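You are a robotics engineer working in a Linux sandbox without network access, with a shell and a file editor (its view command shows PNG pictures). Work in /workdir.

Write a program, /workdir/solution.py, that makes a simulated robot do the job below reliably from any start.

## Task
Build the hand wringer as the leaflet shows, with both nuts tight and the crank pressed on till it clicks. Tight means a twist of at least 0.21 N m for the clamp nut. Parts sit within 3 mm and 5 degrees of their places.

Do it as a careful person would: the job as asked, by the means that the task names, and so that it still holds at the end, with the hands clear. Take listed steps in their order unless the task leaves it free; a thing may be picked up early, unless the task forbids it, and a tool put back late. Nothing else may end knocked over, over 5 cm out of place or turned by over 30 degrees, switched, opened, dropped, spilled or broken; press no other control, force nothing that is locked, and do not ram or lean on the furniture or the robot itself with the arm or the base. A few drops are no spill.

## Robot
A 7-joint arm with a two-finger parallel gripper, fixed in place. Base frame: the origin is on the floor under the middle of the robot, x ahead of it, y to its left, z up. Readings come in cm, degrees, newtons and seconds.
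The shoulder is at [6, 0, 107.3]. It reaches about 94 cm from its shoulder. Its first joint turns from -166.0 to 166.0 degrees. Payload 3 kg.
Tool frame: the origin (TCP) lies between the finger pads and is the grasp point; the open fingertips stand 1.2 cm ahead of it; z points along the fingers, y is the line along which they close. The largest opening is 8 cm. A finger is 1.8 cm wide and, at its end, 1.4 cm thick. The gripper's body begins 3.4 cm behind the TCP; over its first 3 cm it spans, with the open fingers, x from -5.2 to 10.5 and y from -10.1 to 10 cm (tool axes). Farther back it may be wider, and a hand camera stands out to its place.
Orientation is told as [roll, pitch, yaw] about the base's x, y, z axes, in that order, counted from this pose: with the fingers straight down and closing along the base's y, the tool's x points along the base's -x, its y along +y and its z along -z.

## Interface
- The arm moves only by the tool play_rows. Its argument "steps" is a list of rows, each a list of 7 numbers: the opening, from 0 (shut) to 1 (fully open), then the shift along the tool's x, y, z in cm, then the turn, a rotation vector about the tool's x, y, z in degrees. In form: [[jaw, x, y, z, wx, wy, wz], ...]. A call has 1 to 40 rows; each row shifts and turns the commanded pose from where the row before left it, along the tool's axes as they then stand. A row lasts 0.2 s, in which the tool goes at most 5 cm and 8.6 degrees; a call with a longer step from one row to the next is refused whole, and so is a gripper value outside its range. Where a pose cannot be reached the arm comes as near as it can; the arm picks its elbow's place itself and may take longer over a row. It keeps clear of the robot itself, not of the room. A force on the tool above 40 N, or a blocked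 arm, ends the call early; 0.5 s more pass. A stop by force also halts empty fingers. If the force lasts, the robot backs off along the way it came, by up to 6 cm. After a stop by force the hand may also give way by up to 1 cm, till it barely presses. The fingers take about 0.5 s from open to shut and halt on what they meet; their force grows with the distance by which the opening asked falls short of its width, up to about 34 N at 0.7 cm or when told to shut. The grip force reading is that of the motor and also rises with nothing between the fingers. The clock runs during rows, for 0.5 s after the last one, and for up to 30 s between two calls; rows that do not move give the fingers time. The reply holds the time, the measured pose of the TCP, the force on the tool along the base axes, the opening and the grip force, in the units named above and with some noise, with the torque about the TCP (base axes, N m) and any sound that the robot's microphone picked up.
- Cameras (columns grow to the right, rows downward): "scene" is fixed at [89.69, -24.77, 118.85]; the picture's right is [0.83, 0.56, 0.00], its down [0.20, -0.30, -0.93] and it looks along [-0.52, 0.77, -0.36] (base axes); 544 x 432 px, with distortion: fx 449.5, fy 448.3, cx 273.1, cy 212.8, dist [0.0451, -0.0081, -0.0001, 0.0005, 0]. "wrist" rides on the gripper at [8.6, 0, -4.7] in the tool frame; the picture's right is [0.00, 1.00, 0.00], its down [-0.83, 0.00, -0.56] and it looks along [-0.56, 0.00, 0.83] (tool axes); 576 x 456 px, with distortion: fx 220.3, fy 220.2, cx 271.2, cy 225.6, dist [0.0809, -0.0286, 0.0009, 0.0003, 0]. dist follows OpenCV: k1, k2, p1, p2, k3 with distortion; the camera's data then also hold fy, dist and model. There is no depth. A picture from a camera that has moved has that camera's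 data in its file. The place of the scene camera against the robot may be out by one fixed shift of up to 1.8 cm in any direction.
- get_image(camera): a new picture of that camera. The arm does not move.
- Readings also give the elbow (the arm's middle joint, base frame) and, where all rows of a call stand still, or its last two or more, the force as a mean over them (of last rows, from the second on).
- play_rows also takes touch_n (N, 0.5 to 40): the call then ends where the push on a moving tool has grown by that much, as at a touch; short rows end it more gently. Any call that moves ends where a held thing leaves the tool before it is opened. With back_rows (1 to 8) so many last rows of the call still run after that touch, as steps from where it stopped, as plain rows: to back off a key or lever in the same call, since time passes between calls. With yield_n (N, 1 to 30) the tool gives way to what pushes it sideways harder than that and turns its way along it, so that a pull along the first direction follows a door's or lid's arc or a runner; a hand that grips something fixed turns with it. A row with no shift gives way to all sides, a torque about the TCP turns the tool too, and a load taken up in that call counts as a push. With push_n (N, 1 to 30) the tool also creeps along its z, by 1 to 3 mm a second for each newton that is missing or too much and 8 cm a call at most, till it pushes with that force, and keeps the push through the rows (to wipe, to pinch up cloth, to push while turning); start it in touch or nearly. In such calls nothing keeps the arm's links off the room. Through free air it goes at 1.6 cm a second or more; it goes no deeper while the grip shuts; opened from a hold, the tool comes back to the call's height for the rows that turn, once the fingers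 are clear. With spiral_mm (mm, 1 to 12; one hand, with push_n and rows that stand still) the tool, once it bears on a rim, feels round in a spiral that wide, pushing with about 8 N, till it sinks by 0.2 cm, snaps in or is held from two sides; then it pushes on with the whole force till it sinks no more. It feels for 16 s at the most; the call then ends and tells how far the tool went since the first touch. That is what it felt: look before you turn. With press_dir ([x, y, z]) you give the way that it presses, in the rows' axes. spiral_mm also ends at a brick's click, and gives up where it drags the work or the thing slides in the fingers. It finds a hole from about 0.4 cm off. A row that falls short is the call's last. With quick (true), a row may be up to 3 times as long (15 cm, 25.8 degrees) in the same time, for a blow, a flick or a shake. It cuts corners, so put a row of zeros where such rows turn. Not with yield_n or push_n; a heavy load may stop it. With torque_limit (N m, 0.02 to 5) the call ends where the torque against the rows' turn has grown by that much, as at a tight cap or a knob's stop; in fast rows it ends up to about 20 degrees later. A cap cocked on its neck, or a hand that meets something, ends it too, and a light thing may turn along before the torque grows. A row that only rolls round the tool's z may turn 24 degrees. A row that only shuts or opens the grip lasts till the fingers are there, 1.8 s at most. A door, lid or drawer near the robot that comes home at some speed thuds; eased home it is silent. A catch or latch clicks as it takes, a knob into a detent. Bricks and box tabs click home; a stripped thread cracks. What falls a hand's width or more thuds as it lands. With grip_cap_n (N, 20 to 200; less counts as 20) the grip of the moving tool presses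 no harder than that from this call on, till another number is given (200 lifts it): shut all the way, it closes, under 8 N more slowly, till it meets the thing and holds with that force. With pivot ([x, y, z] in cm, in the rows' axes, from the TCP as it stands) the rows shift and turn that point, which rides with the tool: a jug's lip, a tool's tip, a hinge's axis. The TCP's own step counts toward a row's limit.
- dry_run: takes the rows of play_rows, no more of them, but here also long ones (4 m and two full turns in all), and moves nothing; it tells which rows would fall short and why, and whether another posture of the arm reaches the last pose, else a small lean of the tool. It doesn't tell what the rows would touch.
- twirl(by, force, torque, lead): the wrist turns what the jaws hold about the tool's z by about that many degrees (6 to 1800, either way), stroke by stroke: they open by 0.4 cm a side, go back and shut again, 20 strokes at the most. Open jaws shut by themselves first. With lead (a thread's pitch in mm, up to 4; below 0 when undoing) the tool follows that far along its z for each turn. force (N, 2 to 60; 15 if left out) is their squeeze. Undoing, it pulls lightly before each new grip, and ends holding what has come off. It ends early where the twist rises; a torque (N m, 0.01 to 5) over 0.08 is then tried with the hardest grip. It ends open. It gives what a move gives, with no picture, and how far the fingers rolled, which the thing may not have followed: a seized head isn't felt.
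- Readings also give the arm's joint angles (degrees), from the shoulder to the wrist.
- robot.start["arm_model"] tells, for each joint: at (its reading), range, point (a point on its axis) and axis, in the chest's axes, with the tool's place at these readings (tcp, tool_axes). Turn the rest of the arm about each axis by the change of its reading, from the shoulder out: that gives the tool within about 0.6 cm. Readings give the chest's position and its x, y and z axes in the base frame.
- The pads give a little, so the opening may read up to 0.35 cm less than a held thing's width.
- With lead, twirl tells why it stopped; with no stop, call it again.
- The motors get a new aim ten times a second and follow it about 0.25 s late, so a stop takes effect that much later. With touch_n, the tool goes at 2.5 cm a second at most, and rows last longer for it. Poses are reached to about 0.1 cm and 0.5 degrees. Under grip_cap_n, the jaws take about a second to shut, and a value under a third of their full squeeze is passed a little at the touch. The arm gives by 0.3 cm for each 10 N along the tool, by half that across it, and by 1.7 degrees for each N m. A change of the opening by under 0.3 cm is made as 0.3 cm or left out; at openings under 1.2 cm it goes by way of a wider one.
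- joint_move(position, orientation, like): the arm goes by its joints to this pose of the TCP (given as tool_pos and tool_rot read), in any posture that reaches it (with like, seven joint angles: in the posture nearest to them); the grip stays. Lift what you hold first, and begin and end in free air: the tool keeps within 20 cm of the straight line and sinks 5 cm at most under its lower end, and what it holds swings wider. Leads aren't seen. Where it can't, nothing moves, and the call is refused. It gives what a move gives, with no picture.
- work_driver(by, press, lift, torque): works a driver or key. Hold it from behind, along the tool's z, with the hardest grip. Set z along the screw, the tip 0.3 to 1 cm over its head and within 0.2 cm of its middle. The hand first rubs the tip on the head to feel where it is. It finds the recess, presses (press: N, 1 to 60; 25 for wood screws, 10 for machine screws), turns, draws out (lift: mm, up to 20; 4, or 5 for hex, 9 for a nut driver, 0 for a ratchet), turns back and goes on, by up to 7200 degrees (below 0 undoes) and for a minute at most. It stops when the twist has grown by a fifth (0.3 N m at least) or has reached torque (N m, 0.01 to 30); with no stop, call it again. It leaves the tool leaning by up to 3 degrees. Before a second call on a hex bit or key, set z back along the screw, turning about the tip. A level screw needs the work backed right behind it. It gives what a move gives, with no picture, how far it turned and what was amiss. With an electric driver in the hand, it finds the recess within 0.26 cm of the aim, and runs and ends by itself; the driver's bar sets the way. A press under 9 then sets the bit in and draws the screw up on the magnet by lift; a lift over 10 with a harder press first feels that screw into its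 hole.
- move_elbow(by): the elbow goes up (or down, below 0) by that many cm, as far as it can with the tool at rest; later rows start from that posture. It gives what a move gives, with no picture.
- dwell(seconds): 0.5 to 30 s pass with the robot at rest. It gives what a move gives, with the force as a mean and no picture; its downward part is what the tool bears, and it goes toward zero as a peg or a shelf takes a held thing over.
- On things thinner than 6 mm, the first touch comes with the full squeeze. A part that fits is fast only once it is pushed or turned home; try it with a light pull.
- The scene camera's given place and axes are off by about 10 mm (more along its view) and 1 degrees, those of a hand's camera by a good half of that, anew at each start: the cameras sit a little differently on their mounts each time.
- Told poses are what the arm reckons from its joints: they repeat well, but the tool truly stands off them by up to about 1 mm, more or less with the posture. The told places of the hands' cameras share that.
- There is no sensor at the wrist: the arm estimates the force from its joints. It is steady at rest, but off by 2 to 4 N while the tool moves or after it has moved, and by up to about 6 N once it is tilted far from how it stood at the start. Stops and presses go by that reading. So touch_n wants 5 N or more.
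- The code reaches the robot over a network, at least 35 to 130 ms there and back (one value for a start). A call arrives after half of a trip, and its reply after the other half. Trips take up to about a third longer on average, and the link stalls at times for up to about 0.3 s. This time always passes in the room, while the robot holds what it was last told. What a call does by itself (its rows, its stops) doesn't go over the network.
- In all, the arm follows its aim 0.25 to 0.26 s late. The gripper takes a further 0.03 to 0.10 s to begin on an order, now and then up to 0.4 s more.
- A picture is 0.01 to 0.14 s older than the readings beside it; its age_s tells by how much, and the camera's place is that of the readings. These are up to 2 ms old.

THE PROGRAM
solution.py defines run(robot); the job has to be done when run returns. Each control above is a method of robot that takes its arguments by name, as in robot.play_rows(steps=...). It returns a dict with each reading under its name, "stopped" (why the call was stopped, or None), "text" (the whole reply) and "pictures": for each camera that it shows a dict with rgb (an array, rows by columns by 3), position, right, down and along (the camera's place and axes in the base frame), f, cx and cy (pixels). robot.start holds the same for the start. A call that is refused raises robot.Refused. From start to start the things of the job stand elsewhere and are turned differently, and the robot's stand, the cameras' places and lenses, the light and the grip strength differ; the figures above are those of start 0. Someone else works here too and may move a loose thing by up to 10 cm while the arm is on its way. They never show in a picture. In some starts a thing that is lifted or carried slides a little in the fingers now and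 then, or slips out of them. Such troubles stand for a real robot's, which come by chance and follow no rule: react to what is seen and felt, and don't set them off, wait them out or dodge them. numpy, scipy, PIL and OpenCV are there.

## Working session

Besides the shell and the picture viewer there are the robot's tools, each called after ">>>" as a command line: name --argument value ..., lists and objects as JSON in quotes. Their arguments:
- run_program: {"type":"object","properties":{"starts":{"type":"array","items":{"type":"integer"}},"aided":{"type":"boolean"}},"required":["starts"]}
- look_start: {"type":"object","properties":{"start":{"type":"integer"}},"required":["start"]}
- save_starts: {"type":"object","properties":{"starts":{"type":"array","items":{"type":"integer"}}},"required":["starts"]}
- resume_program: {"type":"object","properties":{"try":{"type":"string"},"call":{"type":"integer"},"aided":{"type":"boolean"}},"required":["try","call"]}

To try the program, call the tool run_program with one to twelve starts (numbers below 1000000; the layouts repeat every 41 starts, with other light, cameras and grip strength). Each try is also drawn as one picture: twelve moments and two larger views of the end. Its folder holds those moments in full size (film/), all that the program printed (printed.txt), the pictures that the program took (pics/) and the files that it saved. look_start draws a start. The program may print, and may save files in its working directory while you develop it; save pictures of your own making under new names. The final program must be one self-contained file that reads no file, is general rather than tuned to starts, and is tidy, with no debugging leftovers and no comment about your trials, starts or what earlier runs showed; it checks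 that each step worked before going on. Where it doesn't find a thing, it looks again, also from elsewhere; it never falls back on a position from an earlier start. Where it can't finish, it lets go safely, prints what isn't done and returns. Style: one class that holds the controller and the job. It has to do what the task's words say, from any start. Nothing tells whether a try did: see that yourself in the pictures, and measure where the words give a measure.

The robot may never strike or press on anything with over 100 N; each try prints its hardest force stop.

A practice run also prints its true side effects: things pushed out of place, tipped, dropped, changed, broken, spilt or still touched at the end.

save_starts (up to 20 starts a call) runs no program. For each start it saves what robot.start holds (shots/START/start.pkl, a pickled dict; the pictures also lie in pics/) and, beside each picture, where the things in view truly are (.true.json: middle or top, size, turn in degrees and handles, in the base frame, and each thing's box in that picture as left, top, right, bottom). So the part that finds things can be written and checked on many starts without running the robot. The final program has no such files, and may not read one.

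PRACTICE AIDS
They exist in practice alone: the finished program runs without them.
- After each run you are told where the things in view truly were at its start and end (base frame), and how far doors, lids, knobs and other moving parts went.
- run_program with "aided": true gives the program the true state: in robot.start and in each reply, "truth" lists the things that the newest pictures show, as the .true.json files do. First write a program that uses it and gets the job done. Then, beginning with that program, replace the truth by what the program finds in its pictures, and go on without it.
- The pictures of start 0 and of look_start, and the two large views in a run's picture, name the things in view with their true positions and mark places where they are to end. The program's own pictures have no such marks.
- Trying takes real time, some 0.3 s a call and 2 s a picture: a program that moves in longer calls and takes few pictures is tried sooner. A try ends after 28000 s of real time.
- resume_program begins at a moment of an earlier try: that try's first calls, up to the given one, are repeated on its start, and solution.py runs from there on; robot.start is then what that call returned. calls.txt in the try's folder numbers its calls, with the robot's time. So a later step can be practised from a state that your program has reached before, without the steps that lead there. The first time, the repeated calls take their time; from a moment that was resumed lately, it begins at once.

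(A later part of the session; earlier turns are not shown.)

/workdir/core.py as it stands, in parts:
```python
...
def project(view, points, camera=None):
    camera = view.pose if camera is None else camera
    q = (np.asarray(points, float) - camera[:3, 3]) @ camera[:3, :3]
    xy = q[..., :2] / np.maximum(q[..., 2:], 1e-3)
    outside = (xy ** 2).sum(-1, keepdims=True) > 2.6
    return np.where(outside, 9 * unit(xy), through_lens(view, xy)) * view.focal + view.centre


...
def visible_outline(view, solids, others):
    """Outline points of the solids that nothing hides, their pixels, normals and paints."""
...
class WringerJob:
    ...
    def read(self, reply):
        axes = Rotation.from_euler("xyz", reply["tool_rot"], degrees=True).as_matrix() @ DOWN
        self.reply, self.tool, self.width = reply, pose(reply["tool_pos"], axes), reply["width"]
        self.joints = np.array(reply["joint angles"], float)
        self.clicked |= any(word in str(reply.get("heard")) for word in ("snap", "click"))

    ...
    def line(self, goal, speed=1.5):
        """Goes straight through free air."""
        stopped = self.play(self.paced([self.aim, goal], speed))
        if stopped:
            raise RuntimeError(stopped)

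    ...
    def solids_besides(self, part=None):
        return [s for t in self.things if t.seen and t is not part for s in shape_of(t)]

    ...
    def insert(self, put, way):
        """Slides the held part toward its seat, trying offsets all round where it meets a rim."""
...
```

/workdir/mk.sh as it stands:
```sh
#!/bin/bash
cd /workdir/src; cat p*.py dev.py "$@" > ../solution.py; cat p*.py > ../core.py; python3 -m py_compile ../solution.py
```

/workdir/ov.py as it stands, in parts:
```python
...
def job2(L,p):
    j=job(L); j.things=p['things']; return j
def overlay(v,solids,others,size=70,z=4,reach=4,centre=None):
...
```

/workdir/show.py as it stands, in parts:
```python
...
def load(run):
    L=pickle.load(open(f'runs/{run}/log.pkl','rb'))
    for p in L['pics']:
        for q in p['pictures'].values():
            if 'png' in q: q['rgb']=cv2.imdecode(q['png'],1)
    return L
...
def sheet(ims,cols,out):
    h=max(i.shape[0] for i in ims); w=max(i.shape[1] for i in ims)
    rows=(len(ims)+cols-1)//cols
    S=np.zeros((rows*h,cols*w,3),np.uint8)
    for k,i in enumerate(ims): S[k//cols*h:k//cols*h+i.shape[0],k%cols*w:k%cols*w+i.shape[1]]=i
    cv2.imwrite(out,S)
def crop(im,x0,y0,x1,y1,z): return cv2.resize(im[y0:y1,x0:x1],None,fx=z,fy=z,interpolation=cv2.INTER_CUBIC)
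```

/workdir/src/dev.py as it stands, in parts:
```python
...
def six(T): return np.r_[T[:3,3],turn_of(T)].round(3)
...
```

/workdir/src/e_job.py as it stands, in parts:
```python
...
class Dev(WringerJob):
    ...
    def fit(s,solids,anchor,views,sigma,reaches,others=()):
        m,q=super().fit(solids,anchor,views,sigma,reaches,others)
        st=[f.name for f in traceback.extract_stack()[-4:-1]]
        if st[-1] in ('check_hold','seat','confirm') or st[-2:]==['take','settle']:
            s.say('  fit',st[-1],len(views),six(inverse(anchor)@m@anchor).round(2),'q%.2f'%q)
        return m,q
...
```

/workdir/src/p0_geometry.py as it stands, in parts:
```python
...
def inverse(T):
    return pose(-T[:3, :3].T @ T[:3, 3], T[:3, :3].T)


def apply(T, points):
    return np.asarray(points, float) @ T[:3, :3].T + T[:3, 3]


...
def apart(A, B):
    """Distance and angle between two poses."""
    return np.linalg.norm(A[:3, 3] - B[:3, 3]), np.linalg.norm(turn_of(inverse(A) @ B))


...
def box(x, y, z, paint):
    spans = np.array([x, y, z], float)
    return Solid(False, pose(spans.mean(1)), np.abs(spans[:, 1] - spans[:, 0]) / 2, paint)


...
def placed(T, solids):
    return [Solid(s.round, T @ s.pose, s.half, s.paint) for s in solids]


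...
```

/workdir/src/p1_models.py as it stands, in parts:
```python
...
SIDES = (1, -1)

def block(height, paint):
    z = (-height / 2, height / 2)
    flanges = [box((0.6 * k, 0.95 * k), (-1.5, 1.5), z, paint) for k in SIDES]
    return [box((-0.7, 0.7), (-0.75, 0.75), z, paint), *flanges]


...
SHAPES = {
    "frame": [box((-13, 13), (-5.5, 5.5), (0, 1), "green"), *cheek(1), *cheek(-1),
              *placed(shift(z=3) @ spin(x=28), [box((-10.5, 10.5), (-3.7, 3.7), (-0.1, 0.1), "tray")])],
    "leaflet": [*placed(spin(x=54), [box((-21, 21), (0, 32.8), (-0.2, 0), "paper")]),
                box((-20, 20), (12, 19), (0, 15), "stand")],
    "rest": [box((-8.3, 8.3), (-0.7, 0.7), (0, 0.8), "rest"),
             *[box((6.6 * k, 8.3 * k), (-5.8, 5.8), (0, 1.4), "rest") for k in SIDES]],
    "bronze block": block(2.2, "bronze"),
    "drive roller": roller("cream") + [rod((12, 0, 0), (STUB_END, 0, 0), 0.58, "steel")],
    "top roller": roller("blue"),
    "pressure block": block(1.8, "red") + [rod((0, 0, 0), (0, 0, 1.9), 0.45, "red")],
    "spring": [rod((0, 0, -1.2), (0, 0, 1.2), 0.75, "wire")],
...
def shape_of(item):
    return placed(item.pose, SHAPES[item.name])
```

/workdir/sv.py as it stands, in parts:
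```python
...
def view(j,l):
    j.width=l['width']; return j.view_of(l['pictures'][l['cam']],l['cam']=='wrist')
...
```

```bash
cd /workdir && cat src/p6_job.py src/e_job.py src/dev.py src/x_lib.py src/x_truth.py; cat ov.py show.py; cat /tmp/v.py
```

```text
    # ------------------------------------------------------------ handling a part

    def lower(self, goal):
        """Goes down to the goal, minding for anything in the way."""
        for force in (6, 8):
            if not self.feel(goal, 0.5, force) or apart(self.tool, goal)[0] < 0.35:
                return
        raise RuntimeError("something is in the way")

    def back_off(self):
        if self.way_back is not None:
            self.line(self.way_back)
            self.way_back = None

    def let_go(self, opening):
        self.held.pose, self.held = self.tool @ self.in_hand, None
        self.set_jaw(opening)
        self.back_off()

    def take(self, part, grip):
        """Looks at the part from close by, grips it and lifts it."""
        self.jaw, views = grip.jaw, []
        if np.abs(SKINS[part.name]).max() > 9:
            across = min((bearing(k * part.pose[:3, 1]) for k in SIDES),
                         key=lambda way: abs(wrap(way - bearing(part.pose[:3, 3] - self.shoulder) - 20)))
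            views = [view for view in [self.look_from_above(part.pose[:3, 3], across, 75, 24)] if view]
        self.travel(shift(*HOVER) @ grip.tool, grip.joints, grip.tool)
        view, others = self.look(), self.solids_besides(part)
        gone = self.notice_changes(view)
        T, quality = self.settle(part.name, part.pose, [view], others, 0.3)
        part.seen &= quality > 0.7 * KINDS[part.name].sure
        if gone or not part.seen:
            raise RuntimeError("a part is not where it lay")
        if views:
            T = self.settle(part.name, T, views + [view], others, 0.3)[0]
        tool, part.pose = T @ inverse(part.pose) @ grip.tool, T
        distance, angle = apart(tool, grip.tool)
        if distance > 0.45 or angle > 6:
            raise RuntimeError("the part lies otherwise than planned for")
        self.way_back = shift(*HOVER) @ tool
        self.line(shift(z=4) @ tool, 1.0)
        self.lower(tool)
        self.set_jaw(0)
        if abs(self.width + 0.08 - grip.width) > 0.3:
            self.set_jaw(grip.jaw)
            raise RuntimeError("the grip missed")
        self.held, self.in_hand = part, grip.in_hand
        self.back_off()
        self.check_hold()

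    def check_hold(self):
        """Sees how the part sits between the fingers now; gives the picture."""
        if self.width < 0.25:
            raise RuntimeError("the part slipped out")
        view = self.look()
        T = view.tool @ self.in_hand
        motion, quality = self.fit(placed(T, SHAPES[self.held.name]), view.tool, [view], (0.3, 0.06, 0.3, 1, 4, 0.5),
                                   (14, 9, 5, 3), self.solids_besides(self.held))
        if quality > 0.35:
            self.in_hand = inverse(view.tool) @ motion @ T
        return view

    def carry(self, plan, width):
        """Brings the held part to where `plan` wants it, planning anew if it slides; gives plan and picture."""
        for _ in range(3):
            self.map_room()
            put = plan(self.in_hand, width)
            if not put:
                break
            self.travel(put.before, put.joints, put.release)
            view = self.check_hold()
            regrip = put.in_hand @ inverse(self.in_hand)
            distance, angle = apart(regrip, np.eye(4))
            if distance < 0.35 and angle < 4:
                put.before, put.release = put.before @ regrip, put.release @ regrip
                return put, view
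        raise RuntimeError("the part sits badly in the fingers")

    def set_down(self, plan, width):
        """Puts the held part on the table."""
        put, _ = self.carry(plan, width)
        self.way_back = put.before
        self.line(shift(z=1.5) @ put.release, 1.0)
        self.feel(shift(z=0.03) @ put.release, 0.2, 6)
        part = self.held
        self.let_go(width + 1)
        part.pose = put.goal

    def insert(self, put, way):
        """Slides the held part toward its seat, trying offsets all round where it meets a rim."""
        kind = KINDS[self.held.name]
        across = np.array([np.cross(self.frame[:3, 1], way), self.frame[:3, 1]])
        deeper = 0.25 if kind.entered < 0.5 else 0

        def short():
            return (put.goal - self.tool @ self.in_hand)[:3, 3] @ way

        self.line(put.before, 0.5)
        for offset in SEARCH:
            goal = shift(*(offset @ across + deeper * way)) @ put.release
            self.line(shift(*(way * ((self.aim - goal)[:3, 3] @ way))) @ goal, 0.3)
            for force in (5, 9, 14):
                if not self.feel(goal, 0.15, force) or short() < kind.entered:
                    return
                if short() > kind.mouth - 0.3:
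                    break
            self.line(shift(*(-0.4 * way)) @ self.aim, 0.3)
        raise RuntimeError("the part does not go in")

    def seat(self, plan, width, side):
        """Brings the held part to its place and makes it fast there."""
        part = self.held
        put, view = self.carry(plan, width)
        posts = placed(self.frame, cheek(side))
        if part.name in ("bronze block", "pressure block", "spring", "nut"):
            others = [s for s in self.solids_besides(part) if all(apart(s.pose, p.pose)[0] > 0.01 for p in posts)]
            motion, quality = self.fit(posts, self.frame @ shift(side * CHEEK, 0, POST_TOP), [view],
                                       (0.1, 0.1, 0.04, 0.01, 0.01, 0.01), (6, 4, 3),
                                       others + placed(view.tool @ self.in_hand, SHAPES[part.name]))
            if quality > 0.4:
                put.goal, put.before, put.release = (motion @ T for T in (put.goal, put.before, put.release))
        self.way_back, self.clicked = put.before, False
        way = unit((put.release - put.before)[:3, 3])
        self.insert(put, way)
        if part.name == "nut":
            self.tighten(put.goal)
        elif part.name == "crank":
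            self.way_back = shift(*HOVER) @ put.release
            self.press_home(put.release, way)
        self.let_go(width + 0.8)
        part.pose, part.loose = put.goal, False
        self.confirm(part, side)

    def tighten(self, seat):
        """Spins the nut down till the twist stops it twice in a row."""
        stops = 0
        for by, torque in [(360, TIGHT), (1080, TIGHT), (1080, TIGHT), (360, TIGHT), (360, TIGHT), *[(120, 0.26)] * 3]:
            self.sync(self.robot.twirl(by=120 if stops else by, force=15, torque=torque, lead=PITCH))
            self.jaw = self.width
            stops = stops + 1 if "rose to the torque" in self.reply["text"] else 0
            upright = spin(z=bearing(self.tool[:3, 1]) - 90) @ pose(axes=DOWN)
            self.way_back = shift(*seat[:3, 3] + (0, 0, 5)) @ upright
            if stops == 2:
                return
            self.line(shift(*seat[:3, 3] + (0, 0, 0.85)) @ upright, 0.3)
        self.held.seen, self.held = False, None
        raise RuntimeError("the nut does not get tight")

    def press_home(self, release, way):
        """Pushes the crank on, harder each time, till it clicks."""
        for force in (8, 14, 20, 26, 32):
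            if self.clicked:
                break
            self.feel(shift(*(2 * way)) @ release, 0.1, force)
        self.line(blend(self.tool, release, 0.5), 0.2)
        if not self.clicked:
            raise RuntimeError("the crank does not click")

    def confirm(self, part, side):
        """Checks, from one side after another if need be, that the part sits in its place."""
        spot = apply(inverse(self.frame), part.pose[:3, 3])
        plan = [(spot, heading, 62, 24) for heading in (55 * side, -55 * side, 0)]
        views = []
        for view in chain([self.look()], self.views_round(plan)):
            views.append(view)
            motion, quality = self.fit(shape_of(part), part.pose, views, (0.2, 0.2, 0.3, 1, 1, 1), (8, 5, 3),
                                       self.solids_besides(part))
            if quality > 0.35 and apart(motion @ part.pose, part.pose)[0] < 0.3:
                return
        part.loose, part.seen = True, False
        raise RuntimeError("the part is not in its place")

    def recover(self):
        """Gets the hand free and empty after something went wrong."""
        if self.held and self.width < 0.25:
            self.held.pose, self.held.seen, self.held = self.tool, False, None
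        self.back_off()
        if self.held:
            part, width = self.held, self.width + 0.08
            self.check_hold()
            twin = max(KINDS[part.name].twins, key=lambda way: (self.tool @ self.in_hand @ way)[2, 2])
            self.in_hand = self.in_hand @ twin
            spots = self.open_spots(part)
            self.set_down(lambda *hold: next(filter(None, (self.plan_setting_down(part.name, spots, way, *hold)
                                                           for way in STANCES)), None), width)

    # ------------------------------------------------------------ the job

    def persist(self, what, action, tries=10):
        """Repeats the action till it tells that it is through, clearing up after each failure."""
        failed = False
        for _ in range(tries):
            try:
                if failed:
                    self.recover()
                failed = False
                self.search()
                if action():
                    return
            except (RuntimeError, self.robot.Refused) as trouble:
                print(f"{what}: {trouble}")
                failed = True
        raise RuntimeError(f"gave up on the {what}")

    def move_aside(self, part):
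        """Carries the part to an open spot; tells whether there was a way to."""
        grip = self.plan_move(part)
        if grip:
            self.take(part, grip)
            self.set_down(grip.plan, grip.width)
            self.awkward = [t for t in self.awkward if t is not part]
        return bool(grip)

    def look_ahead(self):
        """Notes the parts that the growing wringer would put out of the hand's reach."""
        real, self.things = self.things, [copy(t) for t in self.things]
        for name, side in STEPS:
            part, original = next((t, r) for t, r in zip(self.things, real) if t.name == name and t.loose)
            if part.seen and not (self.plan_fitting(part, side) or self.plan_move(part)):
                self.awkward.append(original)
            part.pose, part.loose, part.seen = self.seat_of(name, side), False, True
        self.things = real

    def try_step(self, name, side):
        """Fits one part, or else moves something that has to be moved first; tells whether it is fitted."""
        if any(self.move_aside(part) for part in self.awkward if part.loose and part.seen):
            return False
        loose = [t for t in self.things if t.loose and t.seen]
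        parts = [t for t in loose if t.name == name]
        for part in parts:
            grip = self.plan_fitting(part, side)
            if grip:
                self.take(part, grip)
                self.seat(grip.plan, grip.width, side)
                return True
        near = [t for t in loose if t.name != name and any(apart(t.pose, p.pose)[0] < 16 for p in parts)]
        if not any(self.move_aside(part) for part in parts + near):
            raise RuntimeError("no way to take it" if parts else "not found")
        return False

    def hang_crank(self):
        """Nudges the crank's handle round till it hangs down, as in the leaflet."""
        crank = next(t for t in self.things if t.name == "crank")
        side = np.sign(crank.pose[:3, 1] @ self.frame[:3, 1])
        angles = np.radians(np.arange(0, 91, 5))
        tips = [(5.6, DRIVE_Z + 5)] + [(5.6 * np.cos(a) + 2.44 * np.sin(a), DRIVE_Z - 5.6 * np.sin(a) + 2.4 * np.cos(a))
                                       for a in angles] + [(3.6, 3), (4.5, 9)]
        self.jaw = 0
        for tilt in (25, 32, 18):
            path = [self.frame @ shift(17.6, side * y, z) @ spin(y=tilt) @ spin(z=180) @ pose(axes=DOWN) for y, z in tips]
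            self.map_room(without=crank)
            reached = self.reach(path[0], 0, (0, 0, 1))
            if reached and self.trace(reached[0], path, 0) is not None:
                self.travel(path[0], reached[0])
                self.way_back = path[0]
                stopped = self.play(self.paced(path, 0.4), touch_n=12)
                if stopped:
                    raise RuntimeError(stopped)
                self.way_back = None
                crank.pose = self.seat_of("crank", 1) @ spin(x=-90)
                break
        return True

    def stand_back(self):
        self.back_off()
        self.map_room()
        for inward in INWARD:
            goal = self.raised(self.aim, self.table + 36, inward)
            if self.trace(self.joints, straight(self.aim, goal), self.width) is not None:
                return self.line(goal, 2.5)
        return None

    def build(self):
        todo = list(STEPS)
        try:
            self.take_stock()
            self.look_ahead()
            while todo:
                self.persist(todo[0][0], partial(self.try_step, *todo[0]))
                todo.pop(0)
            self.persist("crank's last turn", self.hang_crank, 2)
            print("The wringer is built.")
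        except (RuntimeError, self.robot.Refused) as trouble:
            print(f"Stopped: {trouble}. Not fitted: {', '.join(name for name, _ in todo) or 'nothing'}.")
        for step in (self.recover, self.stand_back):
            with suppress(RuntimeError, self.robot.Refused):
                step()

import os, json, traceback, sys
class Dev(WringerJob):
    """logs estimates beside the truth; never feeds the truth to the job"""
    def say(s,*a): print('[%d %.0f]'%(s.robot.n,s.reply['clock']),*a)
    def true(s,name,p):
        ts=[t for t in (s.robot.pics[-1]['truth'] or []) if NAMES.get(t['name'])==name]
        return min(ts,key=lambda t:np.linalg.norm(np.array(t['centre'])-p),default=None)
    def err(s,name,T,axes=None):
        t=s.true(name,T[:3,3])
        if not t: return '-'
        c=T@shift(*{'pressure block':(0,0,.5),'drive roller':(.9,0,0),'crank':(3.22,2.8,0)}.get(name,(0,0,0)))
        A=s.frame if axes is None else axes
        return '%s tilt%s'%(((np.array(t['centre'])-c[:3,3])@A[:3,:3]).round(2),t['tilt'])
    def look(s,camera='wrist'):
        s.robot.tag=[f.name for f in traceback.extract_stack()[-5:-1]]
        v=super().look(camera)
        s.robot.pics[-1].update(things=[copy(t) for t in s.things],held=s.held and s.held.name,in_hand=s.in_hand)
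        return v
    def fit(s,solids,anchor,views,sigma,reaches,others=()):
        m,q=super().fit(solids,anchor,views,sigma,reaches,others)
        st=[f.name for f in traceback.extract_stack()[-4:-1]]
        if st[-1] in ('check_hold','seat','confirm') or st[-2:]==['take','settle']:
            s.say('  fit',st[-1],len(views),six(inverse(anchor)@m@anchor).round(2),'q%.2f'%q)
        return m,q
    def take(s,part,grip):
        s.say('take',part.name,apply(inverse(s.frame),part.pose[:3,3]).round(1),'lean %.0f w %.1f jaw %.1f q3 %.0f'%(lean(grip.tool),grip.width,grip.jaw,grip.joints[2]),grip.plan.func.__name__,'cpu %.0f'%time.process_time())
        super().take(part,grip)
    def check_hold(s):
        v=super().check_hold(); s.say('  hold w',s.width,'truth-est (tool)',s.err(s.held.name,v.tool@s.in_hand,v.tool)); return v
    def feel(s,goal,speed=0.3,force=6):
        t=super().feel(goal,speed,force)
        if t: s.say('  touch',force,'at',apply(inverse(s.frame),(s.tool@s.in_hand if s.held else s.tool)[:3,3]).round(2),'F',(np.array(s.reply['ft_force'])@s.frame[:3,:3]).round(1))
        return t
    def confirm(s,part,side):
        try: super().confirm(part,side)
        finally: s.say('  seated truth-seat',s.err(part.name,part.pose))
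    def take_stock(s):
        super().take_stock(); s.say('frame',six(s.frame),'mount',six(s.mount),'unseen',[t.name for t in s.things if not t.seen])
    def look_ahead(s):
        super().look_ahead(); s.say('awkward',[t.name for t in s.awkward],'cpu %.0f'%time.process_time())
    def persist(s,what,action,tries=10):
        s.states[s.robot.n+s.base]=pickle.dumps({k:getattr(s,k) for k in ('things','frame','mount','table','table_tone','ground','jaw','awkward')})
        s.say('STEP',what,'call',s.robot.n+s.base)
        super().persist(what,action,tries)
def run(robot):
    global STEPS
    r=Logged(robot); j=Dev(r); j.states={}; j.base=0
    if robot.start['clock']>1:
        name,call=open('/workdir/resume.txt').read().split(); j.base=int(call)
        j.__dict__.update(pickle.loads(pickle.load(open('/workdir/runs/%s/log.pkl'%name,'rb'))['states'][int(call)]))
        STEPS=STEPS[sum(t.name in KINDS and not t.loose for t in j.things):]
        j.take_stock=j.look_ahead=lambda:None
    out=sys.stdout; sys.stdout=f=open('log.txt','w',buffering=1)
    try: j.build()
    except Exception: traceback.print_exc(file=f)
    finally:
        sys.stdout=out; f.close()
        for p in r.pics:
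            for q in p['pictures'].values(): q['png']=cv2.imencode('.png',q.pop('rgb'))[1]
        save(r,j,robot,states=j.states)
        L=[l[:110] for l in open('log.txt').read().split('\n') if l and not l.startswith(('[','  #'))]
        print('\n'.join(L[-5:]))

import pickle, time
class Logged:
    def __init__(s, robot):
        s._r=robot; s.start=robot.start; s.Refused=robot.Refused; s.pics=[]; s.n=0; s.last=robot.start; s.verbose=False; s.tag=''
    def __getattr__(s,name):
        f=getattr(s._r,name)
        def call(**kw):
            r=f(**kw); s.n+=1
            if name=='get_image':
                s.pics.append(dict(n=s.n,cam=kw['camera'],pictures={k:dict(v) for k,v in r['pictures'].items()},width=s.last['width'],truth=r.get('truth'),name=s.tag))
            elif 'tool_pos' in r:
                s.last=r
                extra=[l for l in r['text'].split('\n') if not l.startswith(('hardest press','stops so far')) and l.split(':')[0] not in ('clock','tool_pos','tool_rot','ft_force','wrist_torque','width','grip_force','joint angles','elbow','mean force','chest position','chest axes',"joints allow a turn about the tool's z of")]
                extra=[l for l in extra if 'as much as was asked' not in l]
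                if s.verbose or extra:
                    print('  #%d %s'%(s.n,name),{k:(len(v) if k=='steps' else v) for k,v in kw.items()},'t',r['clock'],'p',r['tool_pos'],r['tool_rot'],'F',r['ft_force'],'M',r['wrist_torque'],'w',r['width'],r['grip_force'],'q',[round(q) for q in r['joint angles']],*extra)
            return r
        return call
def six(T): return np.r_[T[:3,3],turn_of(T)].round(3)
np.set_printoptions(suppress=True,linewidth=160)

def vert(p,yaw):
    return pose(p,turn((0,0,yaw))@DOWN)
def hop(j,goal,h=74+30,speed=1.5):
    up=j.aim.copy(); up[2,3]=max(h,up[2,3])
    j.line(up,3)
    g=goal.copy(); g[2,3]=max(h,g[2,3])
    j.play(j.paced(j.swing(j.aim,g),3))
    return j.line(goal,speed)
def save(r,j,robot,**k):
    pickle.dump(dict(pics=r.pics,start={k:v for k,v in robot.start.items()},frame=j.frame,mount=j.mount,tone=j.table_tone,**k),open('log.pkl','wb'))

NAMES={'bronze block':'bronze block','pressure block':'pressure block','pressure spring':'spring','clamp nut':'nut','wringer beam':'beam','wringer crank':'crank','drive roller':'drive roller','top roller':'top roller','roller rest':'rest','wringer leaflet':'leaflet'}
def truth_thing(t,frame):
    n=NAMES[t['name']]; c=np.array(t['centre'],float); T=pose(c)@spin(z=t['yaw'])
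    if n=='pressure block': T=T@shift(z=-0.5)
    if n=='leaflet': T=T@shift(0,-9.65,-13.25)
    if n=='rest': T=T@shift(z=-0.7)
    if 'roller' in n:
        T=T@spin(z=90)
        if T[:3,0]@frame[:3,0]<0: T=T@spin(z=180)
        if n=='drive roller': T=T@shift(x=-0.9)
    if n=='crank': T=T@spin(z=-90)@shift(-3.22,-2.8,0)
    return SimpleNamespace(name=n,pose=T,loose=n in KINDS,seen=True)
from sv import *
def job2(L,p):
    j=job(L); j.things=p['things']; return j
def overlay(v,solids,others,size=70,z=4,reach=4,centre=None):
    im=np.ascontiguousarray(v.rgb[:,:,::-1].astype(np.uint8))
    c=project(v,np.mean([s.pose[:3,3] for s in solids],0) if centre is None else centre).astype(int)
    x0,y0=int(np.clip(c[0]-size,0,576-2*size)),int(np.clip(c[1]-size,0,456-2*size))
    im=crop(im,x0,y0,x0+2*size,y0+2*size,z)
    P,U,N,names=visible_outline(v,solids,[*others,*v.hand]); pts,E,_,n=match_outline(v,solids,others,reach)
    for u,c in ((U,(0,255,255)),(E,(255,0,255))):
        for a in u: cv2.circle(im,tuple(int(x) for x in np.rint((a-(x0,y0)+.5)*z-.5)),2 if c[0]==0 else 1,c,-1)
    return im
import pickle,cv2,numpy as np,sys
def load(run):
    L=pickle.load(open(f'runs/{run}/log.pkl','rb'))
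    for p in L['pics']:
        for q in p['pictures'].values():
            if 'png' in q: q['rgb']=cv2.imdecode(q['png'],1)
    return L
def img(l): return np.ascontiguousarray(l['pictures'][l['cam']]['rgb'][:,:,::-1])
def sheet(ims,cols,out):
    h=max(i.shape[0] for i in ims); w=max(i.shape[1] for i in ims)
    rows=(len(ims)+cols-1)//cols
    S=np.zeros((rows*h,cols*w,3),np.uint8)
    for k,i in enumerate(ims): S[k//cols*h:k//cols*h+i.shape[0],k%cols*w:k%cols*w+i.shape[1]]=i
    cv2.imwrite(out,S)
def crop(im,x0,y0,x1,y1,z): return cv2.resize(im[y0:y1,x0:x1],None,fx=z,fy=z,interpolation=cv2.INTER_CUBIC)
import sys; sys.path.insert(0,'/workdir')
from ov import *
L=load('025_start3'); ims=[]; nom={}
for i,p in enumerate(L['pics']):
    if p['name'][-1]=='check_hold':
        j=job2(L,p); v=view(j,p)
        if p['name'][-2]=='take': nominal=p['in_hand']
        if len(ims) in (0,1) or i>30: ims.append(overlay(v,placed(v.tool@nominal,SHAPES[p['held']]),[s for t in j.things if t.name in('frame','leaflet') for s in shape_of(t)],48,4))
ims=ims[:6]
for i,p in enumerate(L['pics']):
    if 'confirm' in p['name']:
        j=job2(L,p); v=view(j,p); part=[t for t in j.things if t.name=='bronze block' and not t.loose][-1]
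        ims.append(overlay(v,shape_of(part),j.solids_besides(part),32,6))
sheet(ims,4,'/tmp/a.png')
```

```bash
cd /workdir && cat sv.py; cat runs/025_start3/log.txt | cut -c1-200 | head -80; python3 - <<'E'
import sys; sys.path.insert(0,'/workdir')
from show import *
L=load('025_start3')
for i,p in enumerate(L['pics']): print(i,p['n'],p['name'],p['held'])
E
```

```text
from show import *
from core import *
import glob
np.set_printoptions(suppress=True,linewidth=160)
def six(T): return np.r_[T[:3,3],turn_of(T)].round(3)
def merged(L):
    out=[]
    for ts in [L['start'].get('truth') or []]+[l['truth'] or [] for l in L['pics']]:
        for t in ts:
            if not any(o['name']==t['name'] and np.linalg.norm(np.subtract(o['centre'],t['centre']))<1 for o in out): out.append(t)
    return out
def job(L):
    class R: start=L['start']
    j=WringerJob(R); j.mount=L['mount']; j.table_tone=L['tone']; j.frame=L['frame']; j.table=j.frame[2,3]
    return j
def view(j,l):
    j.width=l['width']; return j.view_of(l['pictures'][l['cam']],l['cam']=='wrist')
def dots(im,v,P,c,z=1):
    for u in project(v,P): cv2.circle(im,tuple(int(x) for x in np.rint((u+.5)*z-.5)),1,c,-1)
[13 21] frame [ 60.055   9.983  74.038  -0.001   0.002 -89.995] mount [-0.076  0.41   0.57   0.812  0.24   0.132] unseen []
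[13 21] awkward [] cpu 74
[13 21] STEP bronze block call 13
[13 21] take bronze block [ 18.3 -19.    1.1] lean 0 w 1.9 jaw 3.9 q3 0 plan_seating cpu 74
[15 56]   fit settle 1 [-0.04 -0.01 -0.   -0.    0.   -0.79] q0.76
[20 64]   fit check_hold 1 [-0.06 -0.    0.06  0.12 -1.45  0.  ] q0.62
[20 64]   hold w 1.82 truth-est (tool) [ 0.04  0.04 -0.03] tilt0
[22 69]   fit check_hold 1 [ 0.02  0.   -0.02  0.03 -0.77  0.01] q0.50
[22 69]   hold w 1.82 truth-est (tool) [0.04 0.01 0.  ] tilt2
[22 69]   fit seat 1 [ 0.02 -0.08  0.01  0.    0.    0.  ] q0.77
[25 78]   touch 5 at [11.03 -0.12 17.22] F [ 1.1  0.9 -1.2]
  #26 play_rows {'steps': 3} t 79.6 p [59.85, -1.02, 92.1] [0.1, 2.5, 180.0] F [-2.4, -1.2, -1.0] M [0.3, -0.18, -0.21] w 2.72 0.2 q [-4, 10, 2, 131, -1, 37, -180] heard: thud
[28 81]   fit confirm 1 [-0.01 -0.   -0.   -0.    0.    0.02] q0.25
[30 87]   fit confirm 2 [-0.04  0.01  0.11 -0.05  0.27 -0.04] q0.38
[30 87]   seated truth-seat [-0.04  0.03 -0.05] tilt0
[30 87] STEP bronze block call 30
[30 87] take bronze block [-20.2 -23.5   1.1] lean 0 w 1.9 jaw 3.9 q3 0 plan_seating cpu 76
[32 94]   fit settle 1 [-0.05  0.05 -0.   -0.    0.   -0.81] q0.58
[37 101]   fit check_hold 1 [-0.04 -0.    0.04 -0.19 -0.9  -0.01] q0.50
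[37 101]   hold w 1.82 truth-est (tool) [0.04 0.01 0.03] tilt0
[39 106]   fit check_hold 1 [-0.01  0.    0.05 -0.02 -1.06  0.01] q0.46
[39 106]   hold w 1.82 truth-est (tool) [ 0.09  0.01 -0.09] tilt1
[39 106]   fit seat 1 [ 0.01 -0.08  0.01  0.    0.    0.  ] q0.72
[42 114]   touch 5 at [-10.97  -0.16  17.93] F [-0.1  1.8 -2.4]
[46 121]   fit confirm 1 [ 0.03 -0.   -0.    0.    0.03 -0.03] q0.17
[48 129]   fit confirm 2 [ 0.07 -0.02  0.11 -0.   -0.25  0.13] q0.33
[50 133]   fit confirm 3 [ 0.06 -0.    0.04 -0.06 -0.18  0.21] q0.29
[52 136]   fit confirm 4 [ 0.06 -0.    0.04 -0.06 -0.18  0.21] q0.22
[52 136]   seated truth-seat [-0.03  0.02 -0.05] tilt0
bronze block: the part is not in its place
bronze block: not found
bronze block: not found
[116 267] take pressure block [-16.   -9.7   0.9] lean 0 w 1.9 jaw 3.9 q3 0 plan_setting_down cpu 109
[118 278]   fit settle 1 [-0.03  0.   -0.    0.   -0.    0.47] q0.81
[123 286]   fit check_hold 1 [-0.06  0.    0.1   0.03 -1.68 -0.01] q0.63
[123 286]   hold w 1.82 truth-est (tool) [ 0.06 -0.   -0.09] tilt0
[125 289]   fit check_hold 1 [ 0.01 -0.   -0.   -0.19 -0.67 -0.02] q0.70
[125 289]   hold w 1.82 truth-est (tool) [ 0.06 -0.1  -0.13] tilt2
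[129 297] take spring [-7.7 12.7  1.2] lean 14 w 1.5 jaw 3.5 q3 0 plan_setting_down cpu 116
[132 314]   fit settle 1 [ 0.07  0.05 -0.    0.   -0.    0.  ] q0.47
[137 321]   fit check_hold 1 [-0.08  0.01 -0.07 -0.1  -0.68 -0.  ] q0.25
[137 321]   hold w 1.46 truth-est (tool) [0.09 0.05 0.08] tilt0
[139 329]   fit check_hold 1 [-0.2   0.02  0.31  0.11 -4.65  0.01] q0.50
[139 329]   hold w 1.46 truth-est (tool) [ 0.35 -0.07 -0.31] tilt0
[141 330]   fit check_hold 1 [-0.12 -0.03  0.08  0.47 -1.94  0.04] q0.49
[141 330]   hold w 1.46 truth-est (tool) [ 0.52 -0.03 -0.3 ] tilt4
bronze block: no way to take it
bronze block: no way to take it
bronze block: no way to take it
bronze block: no way to take it
bronze block: no way to take it
Stopped: gave up on the bronze block. Not fitted: bronze block, drive roller, top roller, pressure block, pressure block, spring, spring, beam, nut, nut, crank.
0 3 ['take_stock', 'take_stock', 'find_frame', 'look_from_above'] None
1 5 ['take_stock', 'take_stock', 'views_round', 'look_from_above'] None
2 7 ['take_stock', 'take_stock', 'views_round', 'look_from_above'] None
3 9 ['take_stock', 'take_stock', 'views_round', 'look_from_above'] None
4 11 ['take_stock', 'take_stock', 'views_round', 'look_from_above'] None
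5 13 ['take_stock', 'take_stock', 'views_round', 'look_from_above'] None
6 15 ['persist', 'try_step', 'take', 'take'] None
7 20 ['take', 'take', 'check_hold', 'check_hold'] bronze block
8 22 ['seat', 'carry', 'check_hold', 'check_hold'] bronze block
9 28 ['try_step', 'seat', 'confirm', 'confirm'] None
10 30 ['confirm', 'confirm', 'views_round', 'look_from_above'] None
11 32 ['persist', 'try_step', 'take', 'take'] None
12 37 ['take', 'take', 'check_hold', 'check_hold'] bronze block
13 39 ['seat', 'carry', 'check_hold', 'check_hold'] bronze block
14 46 ['try_step', 'seat', 'confirm', 'confirm'] None
15 48 ['confirm', 'confirm', 'views_round', 'look_from_above'] None
16 50 ['confirm', 'confirm', 'views_round', 'look_from_above'] None
17 52 ['confirm', 'confirm', 'views_round', 'look_from_above'] None
18 54 ['persist', 'search', 'views_round', 'look_from_above'] None
19 56 ['persist', 'search', 'views_round', 'look_from_above'] None
20 58 ['persist', 'search', 'views_round', 'look_from_above'] None
21 60 ['persist', 'search', 'views_round', 'look_from_above'] None
22 62 ['persist', 'search', 'views_round', 'look_from_above'] None
23 64 ['persist', 'search', 'views_round', 'look_from_above'] None
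24 66 ['persist', 'search', 'views_round', 'look_from_above'] None
25 68 ['persist', 'search', 'views_round', 'look_from_above'] None
26 70 ['persist', 'search', 'views_round', 'look_from_above'] None
27 72 ['persist', 'search', 'views_round', 'look_from_above'] None
28 74 ['persist', 'search', 'views_round', 'look_from_above'] None
29 76 ['persist', 'search', 'views_round', 'look_from_above'] None
30 78 ['persist', 'search', 'views_round', 'look_from_above'] None
31 80 ['persist', 'search', 'views_round', 'look_from_above'] None
32 82 ['persist', 'search', 'views_round', 'look_from_above'] None
33 84 ['persist', 'search', 'views_round', 'look_from_above'] None
34 86 ['persist', 'search', 'views_round', 'look_from_above'] None
35 88 ['persist', 'search', 'views_round', 'look_from_above'] None
36 90 ['persist', 'search', 'views_round', 'look_from_above'] None
37 92 ['persist', 'search', 'views_round', 'look_from_above'] None
38 94 ['persist', 'search', 'views_round', 'look_from_above'] None
39 96 ['persist', 'search', 'views_round', 'look_from_above'] None
40 98 ['persist', 'search', 'views_round', 'look_from_above'] None
41 100 ['persist', 'search', 'views_round', 'look_from_above'] None
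42 102 ['persist', 'search', 'views_round', 'look_from_above'] None
43 104 ['persist', 'search', 'views_round', 'look_from_above'] None
44 106 ['persist', 'search', 'views_round', 'look_from_above'] None
45 108 ['persist', 'search', 'views_round', 'look_from_above'] None
46 110 ['persist', 'search', 'views_round', 'look_from_above'] None
47 112 ['persist', 'search', 'views_round', 'look_from_above'] None
48 114 ['persist', 'search', 'views_round', 'look_from_above'] None
49 116 ['persist', 'search', 'views_round', 'look_from_above'] None
50 118 ['<genexpr>', 'move_aside', 'take', 'take'] None
51 123 ['take', 'take', 'check_hold', 'check_hold'] pressure block
52 125 ['set_down', 'carry', 'check_hold', 'check_hold'] pressure block
53 132 ['<genexpr>', 'move_aside', 'take', 'take'] None
54 137 ['take', 'take', 'check_hold', 'check_hold'] spring
55 139 ['set_down', 'carry', 'check_hold', 'check_hold'] spring
56 141 ['set_down', 'carry', 'check_hold', 'check_hold'] spring
```

```bash
cd /workdir && cat > /tmp/v.py <<'E'
import sys; sys.path.insert(0,'/workdir')
from ov import *
L=load('025_start3'); ims=[]; nom={}
for i in (7,8,51,52,54,55):
    p=L['pics'][i]
    j=job2(L,p); v=view(j,p)
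    if 'take' in p['name']: nominal=p['in_hand']
    ims.append(overlay(v,placed(v.tool@nominal,SHAPES[p['held']]),[s for t in j.things if t.name in('frame','leaflet') for s in shape_of(t)],48,4))
for i in (9,10,14,15,16,17):
    p=L['pics'][i]
    j=job2(L,p); v=view(j,p); part=[t for t in j.things if t.name=='bronze block' and not t.loose][-1]
    ims.append(overlay(v,shape_of(part),j.solids_besides(part),32,6))
sheet(ims,4,'/tmp/a.png'); print('ok')
E
python3 /tmp/v.py
```

```text
ok
```

View /tmp/a.png

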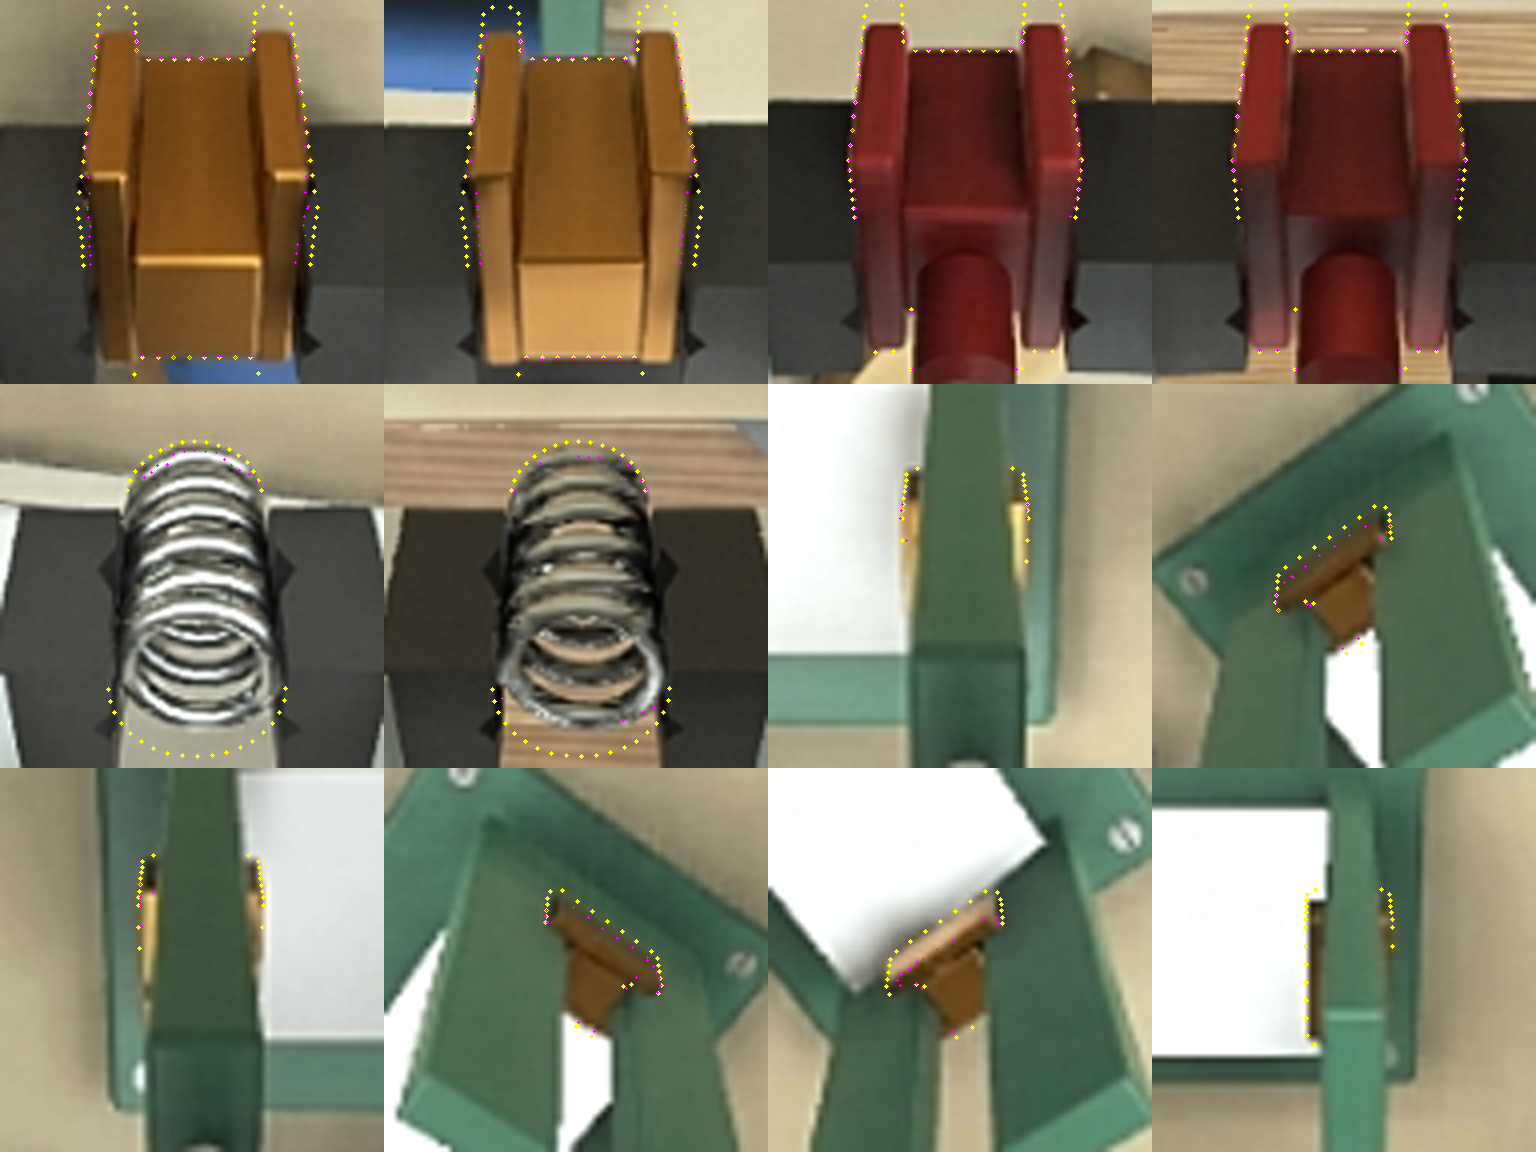

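```bash
cd /workdir && cat > /tmp/v.py <<'E'
import sys; sys.path.insert(0,'/workdir')
from ov import *
L=load('025_start3'); ims=[]
def mk(h,f0,f1,paint,fy=1.5):
    return [box((-0.6,0.6),(-.75,.75),(-h/2,h/2),paint)]+[box((0.6*k,0.95*k),(-fy,fy),(f0,f1),paint) for k in SIDES]
def wire(im,v,solids,x0,y0,z):
    for s in solids:
        if s.round: continue
        C=np.array(list(product((-1,1),repeat=3)))
        P=project(v,apply(s.pose,C*s.half))
        for a in range(8):
            for b in range(a):
                if np.abs(C[a]-C[b]).sum()==2:
                    cv2.line(im,*[tuple(int(x) for x in np.rint((p-(x0,y0)+.5)*z-.5)) for p in (P[a],P[b])],(255,255,0),1)
for i in (7,51,6,50):
    p=L['pics'][i]
    j=job2(L,p); v=view(j,p)
    if p['held']: T=v.tool@p['in_hand']; name=p['held']
    else:
        name='bronze block' if i==6 else 'pressure block'
        T=min((t for t in j.things if t.name==name),key=lambda t:apart(t.pose,v.tool)[0]).pose
    S=mk(2.2,-.8,.8,'bronze') if 'bronze' in name else mk(1.8,-.6,.6,'red')
    c=project(v,T[:3,3]).astype(int); size=48 if p['held'] else 32; z=8 if p['held'] else 12
    im=crop(img(p),c[0]-size,c[1]-size,c[0]+size,c[1]+size,z)
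    wire(im,v,placed(T,S),c[0]-size,c[1]-size,z); ims.append(im)
sheet(ims,2,'/tmp/a.png'); print('ok')
E
python3 /tmp/v.py
```

```text
ok
```

View /tmp/a.png

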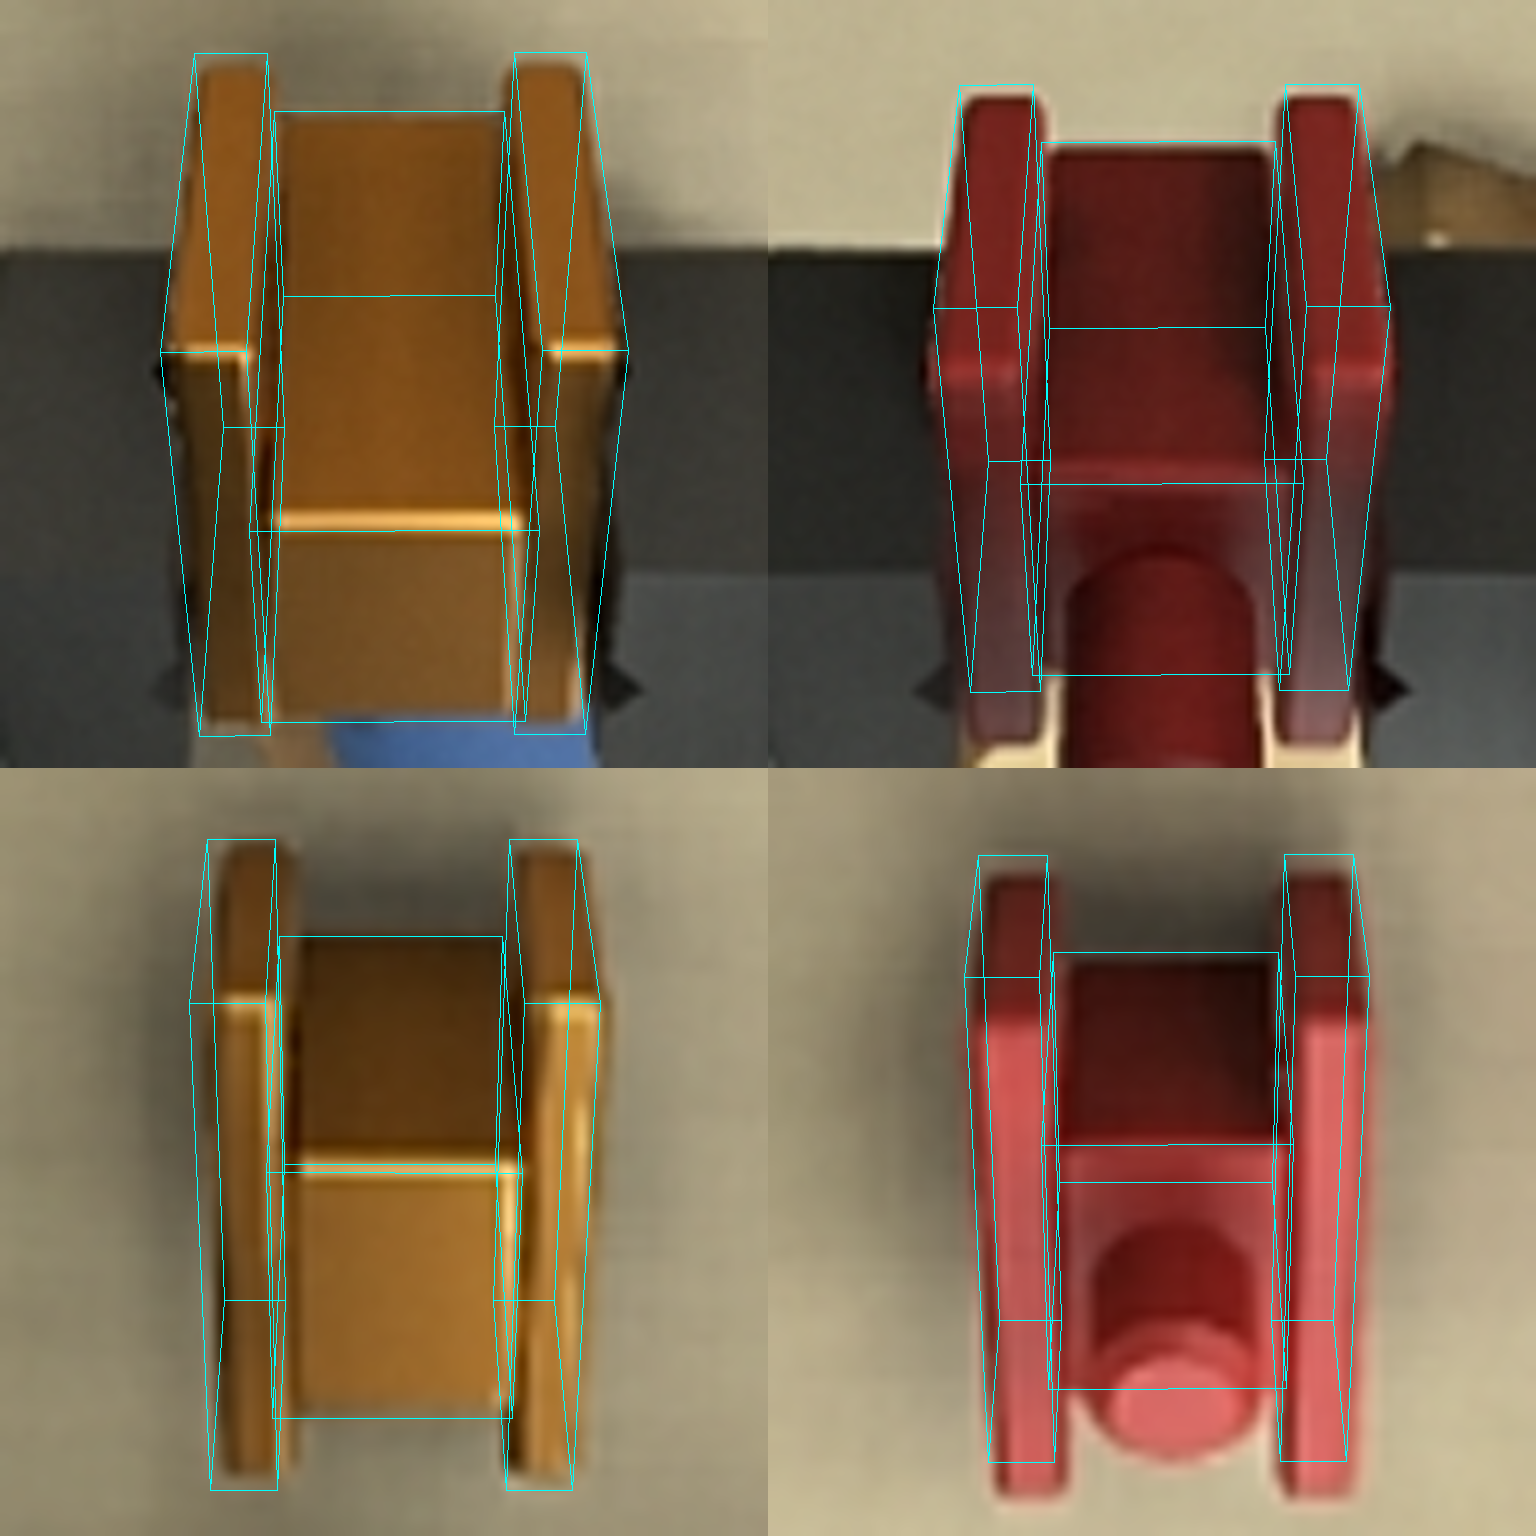

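```bash
cd /workdir && python3 - <<'E'
import re
p='src/p1_models.py'; s=open(p).read()
s=s.replace('''def block(height, paint):
    z = (-height / 2, height / 2)
    flanges = [box((0.6 * k, 0.95 * k), (-1.5, 1.5), z, paint) for k in SIDES]
    return [box((-0.7, 0.7), (-0.75, 0.75), z, paint), *flanges]
''','''def block(half, flange_top, paint):
    flanges = [box((0.56 * k, 0.92 * k), (-1.5, 1.5), (0.3 - half, flange_top), paint) for k in SIDES]
    return [box((-0.7, 0.7), (-0.75, 0.75), (-half, half), paint), *flanges]
''')
s=s.replace('block(2.2, "bronze")','block(1.1, 0.8, "bronze")').replace('block(1.8, "red")','block(0.9, 0.9, "red")')
open(p,'w').write(s)
E
./mk.sh x_lib.py x_truth.py e_job.py; cat > /tmp/w.py <<'E'
import sys; sys.path.insert(0,'/workdir')
from ov import *
L=load('025_start3')
for i in (7,8,12,13,51,52,54,55,56):
    p=L['pics'][i]
    j=job2(L,p); v=view(j,p)
    if 'take' in p['name']: nominal=p['in_hand']
    oth=[s for t in j.things if t.name in('frame','leaflet') for s in shape_of(t)]
    S=placed(v.tool@nominal,SHAPES[p['held']])
    m,q=j.fit(S,v.tool,[v],(0.3, 0.06, 0.3, 1, 4, 0.5),(14,9,5,3),oth)
    m0,q0=j.fit(S,v.tool,[v],[1e-3]*6,(3,),oth)
    print(i,p['held'],six(inverse(v.tool)@m@v.tool).round(2),'q %.2f q0 %.2f'%(q,q0))
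for i in (9,10,14,15,16,17):
    p=L['pics'][i]
    j=job2(L,p); v=view(j,p); part=[t for t in j.things if t.name=='bronze block' and not t.loose][-1]
    m,q=j.fit(shape_of(part), part.pose, [v], (0.2, 0.2, 0.3, 1, 1, 1), (8, 5, 3),j.solids_besides(part))
    print(i,six(inverse(part.pose)@m@part.pose).round(2),'q %.2f'%q, len(visible_outline(v,shape_of(part),j.solids_besides(part)+v.hand)[0]))
E
python3 /tmp/w.py
```

```text
7 bronze block [ 0.01 -0.   -0.02  0.02  1.52 -0.01] q 0.89 q0 0.89
8 bronze block [ 0.01 -0.   -0.01  0.15  0.2  -0.01] q 0.89 q0 0.89
12 bronze block [ 0.03 -0.   -0.01 -0.08  0.44 -0.  ] q 0.89 q0 0.89
13 bronze block [ 0.02 -0.    0.01 -0.06  0.01 -0.  ] q 0.85 q0 0.85
51 pressure block [ 0.07  0.   -0.07  0.02  1.34 -0.  ] q 0.69 q0 0.70
52 pressure block [ 0.   -0.    0.05 -0.16 -1.41  0.  ] q 0.76 q0 0.68
54 spring [-0.08  0.01 -0.07 -0.1  -0.68 -0.  ] q 0.25 q0 0.07
55 spring [-0.2   0.02  0.31  0.11 -4.65  0.01] q 0.50 q0 0.11
56 spring [-0.14  0.01  0.29  0.06 -3.68  0.01] q 0.45 q0 0.14
9 [-0.03  0.02  0.03  0.   -0.01  0.  ] q 0.23 14
10 [-0.09  0.05  0.06 -0.02  0.11 -0.02] q 0.58 19
14 [-0.    0.   -0.   -0.    0.01  0.01] q 0.17 16
15 [ 0.07  0.04  0.05 -0.   -0.04  0.01] q 0.57 19
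16 [-0.32 -0.01  0.18  0.    0.1   0.02] q 0.33 19
17 [0. 0. 0. 0. 0. 0.] q 0.00 17
```

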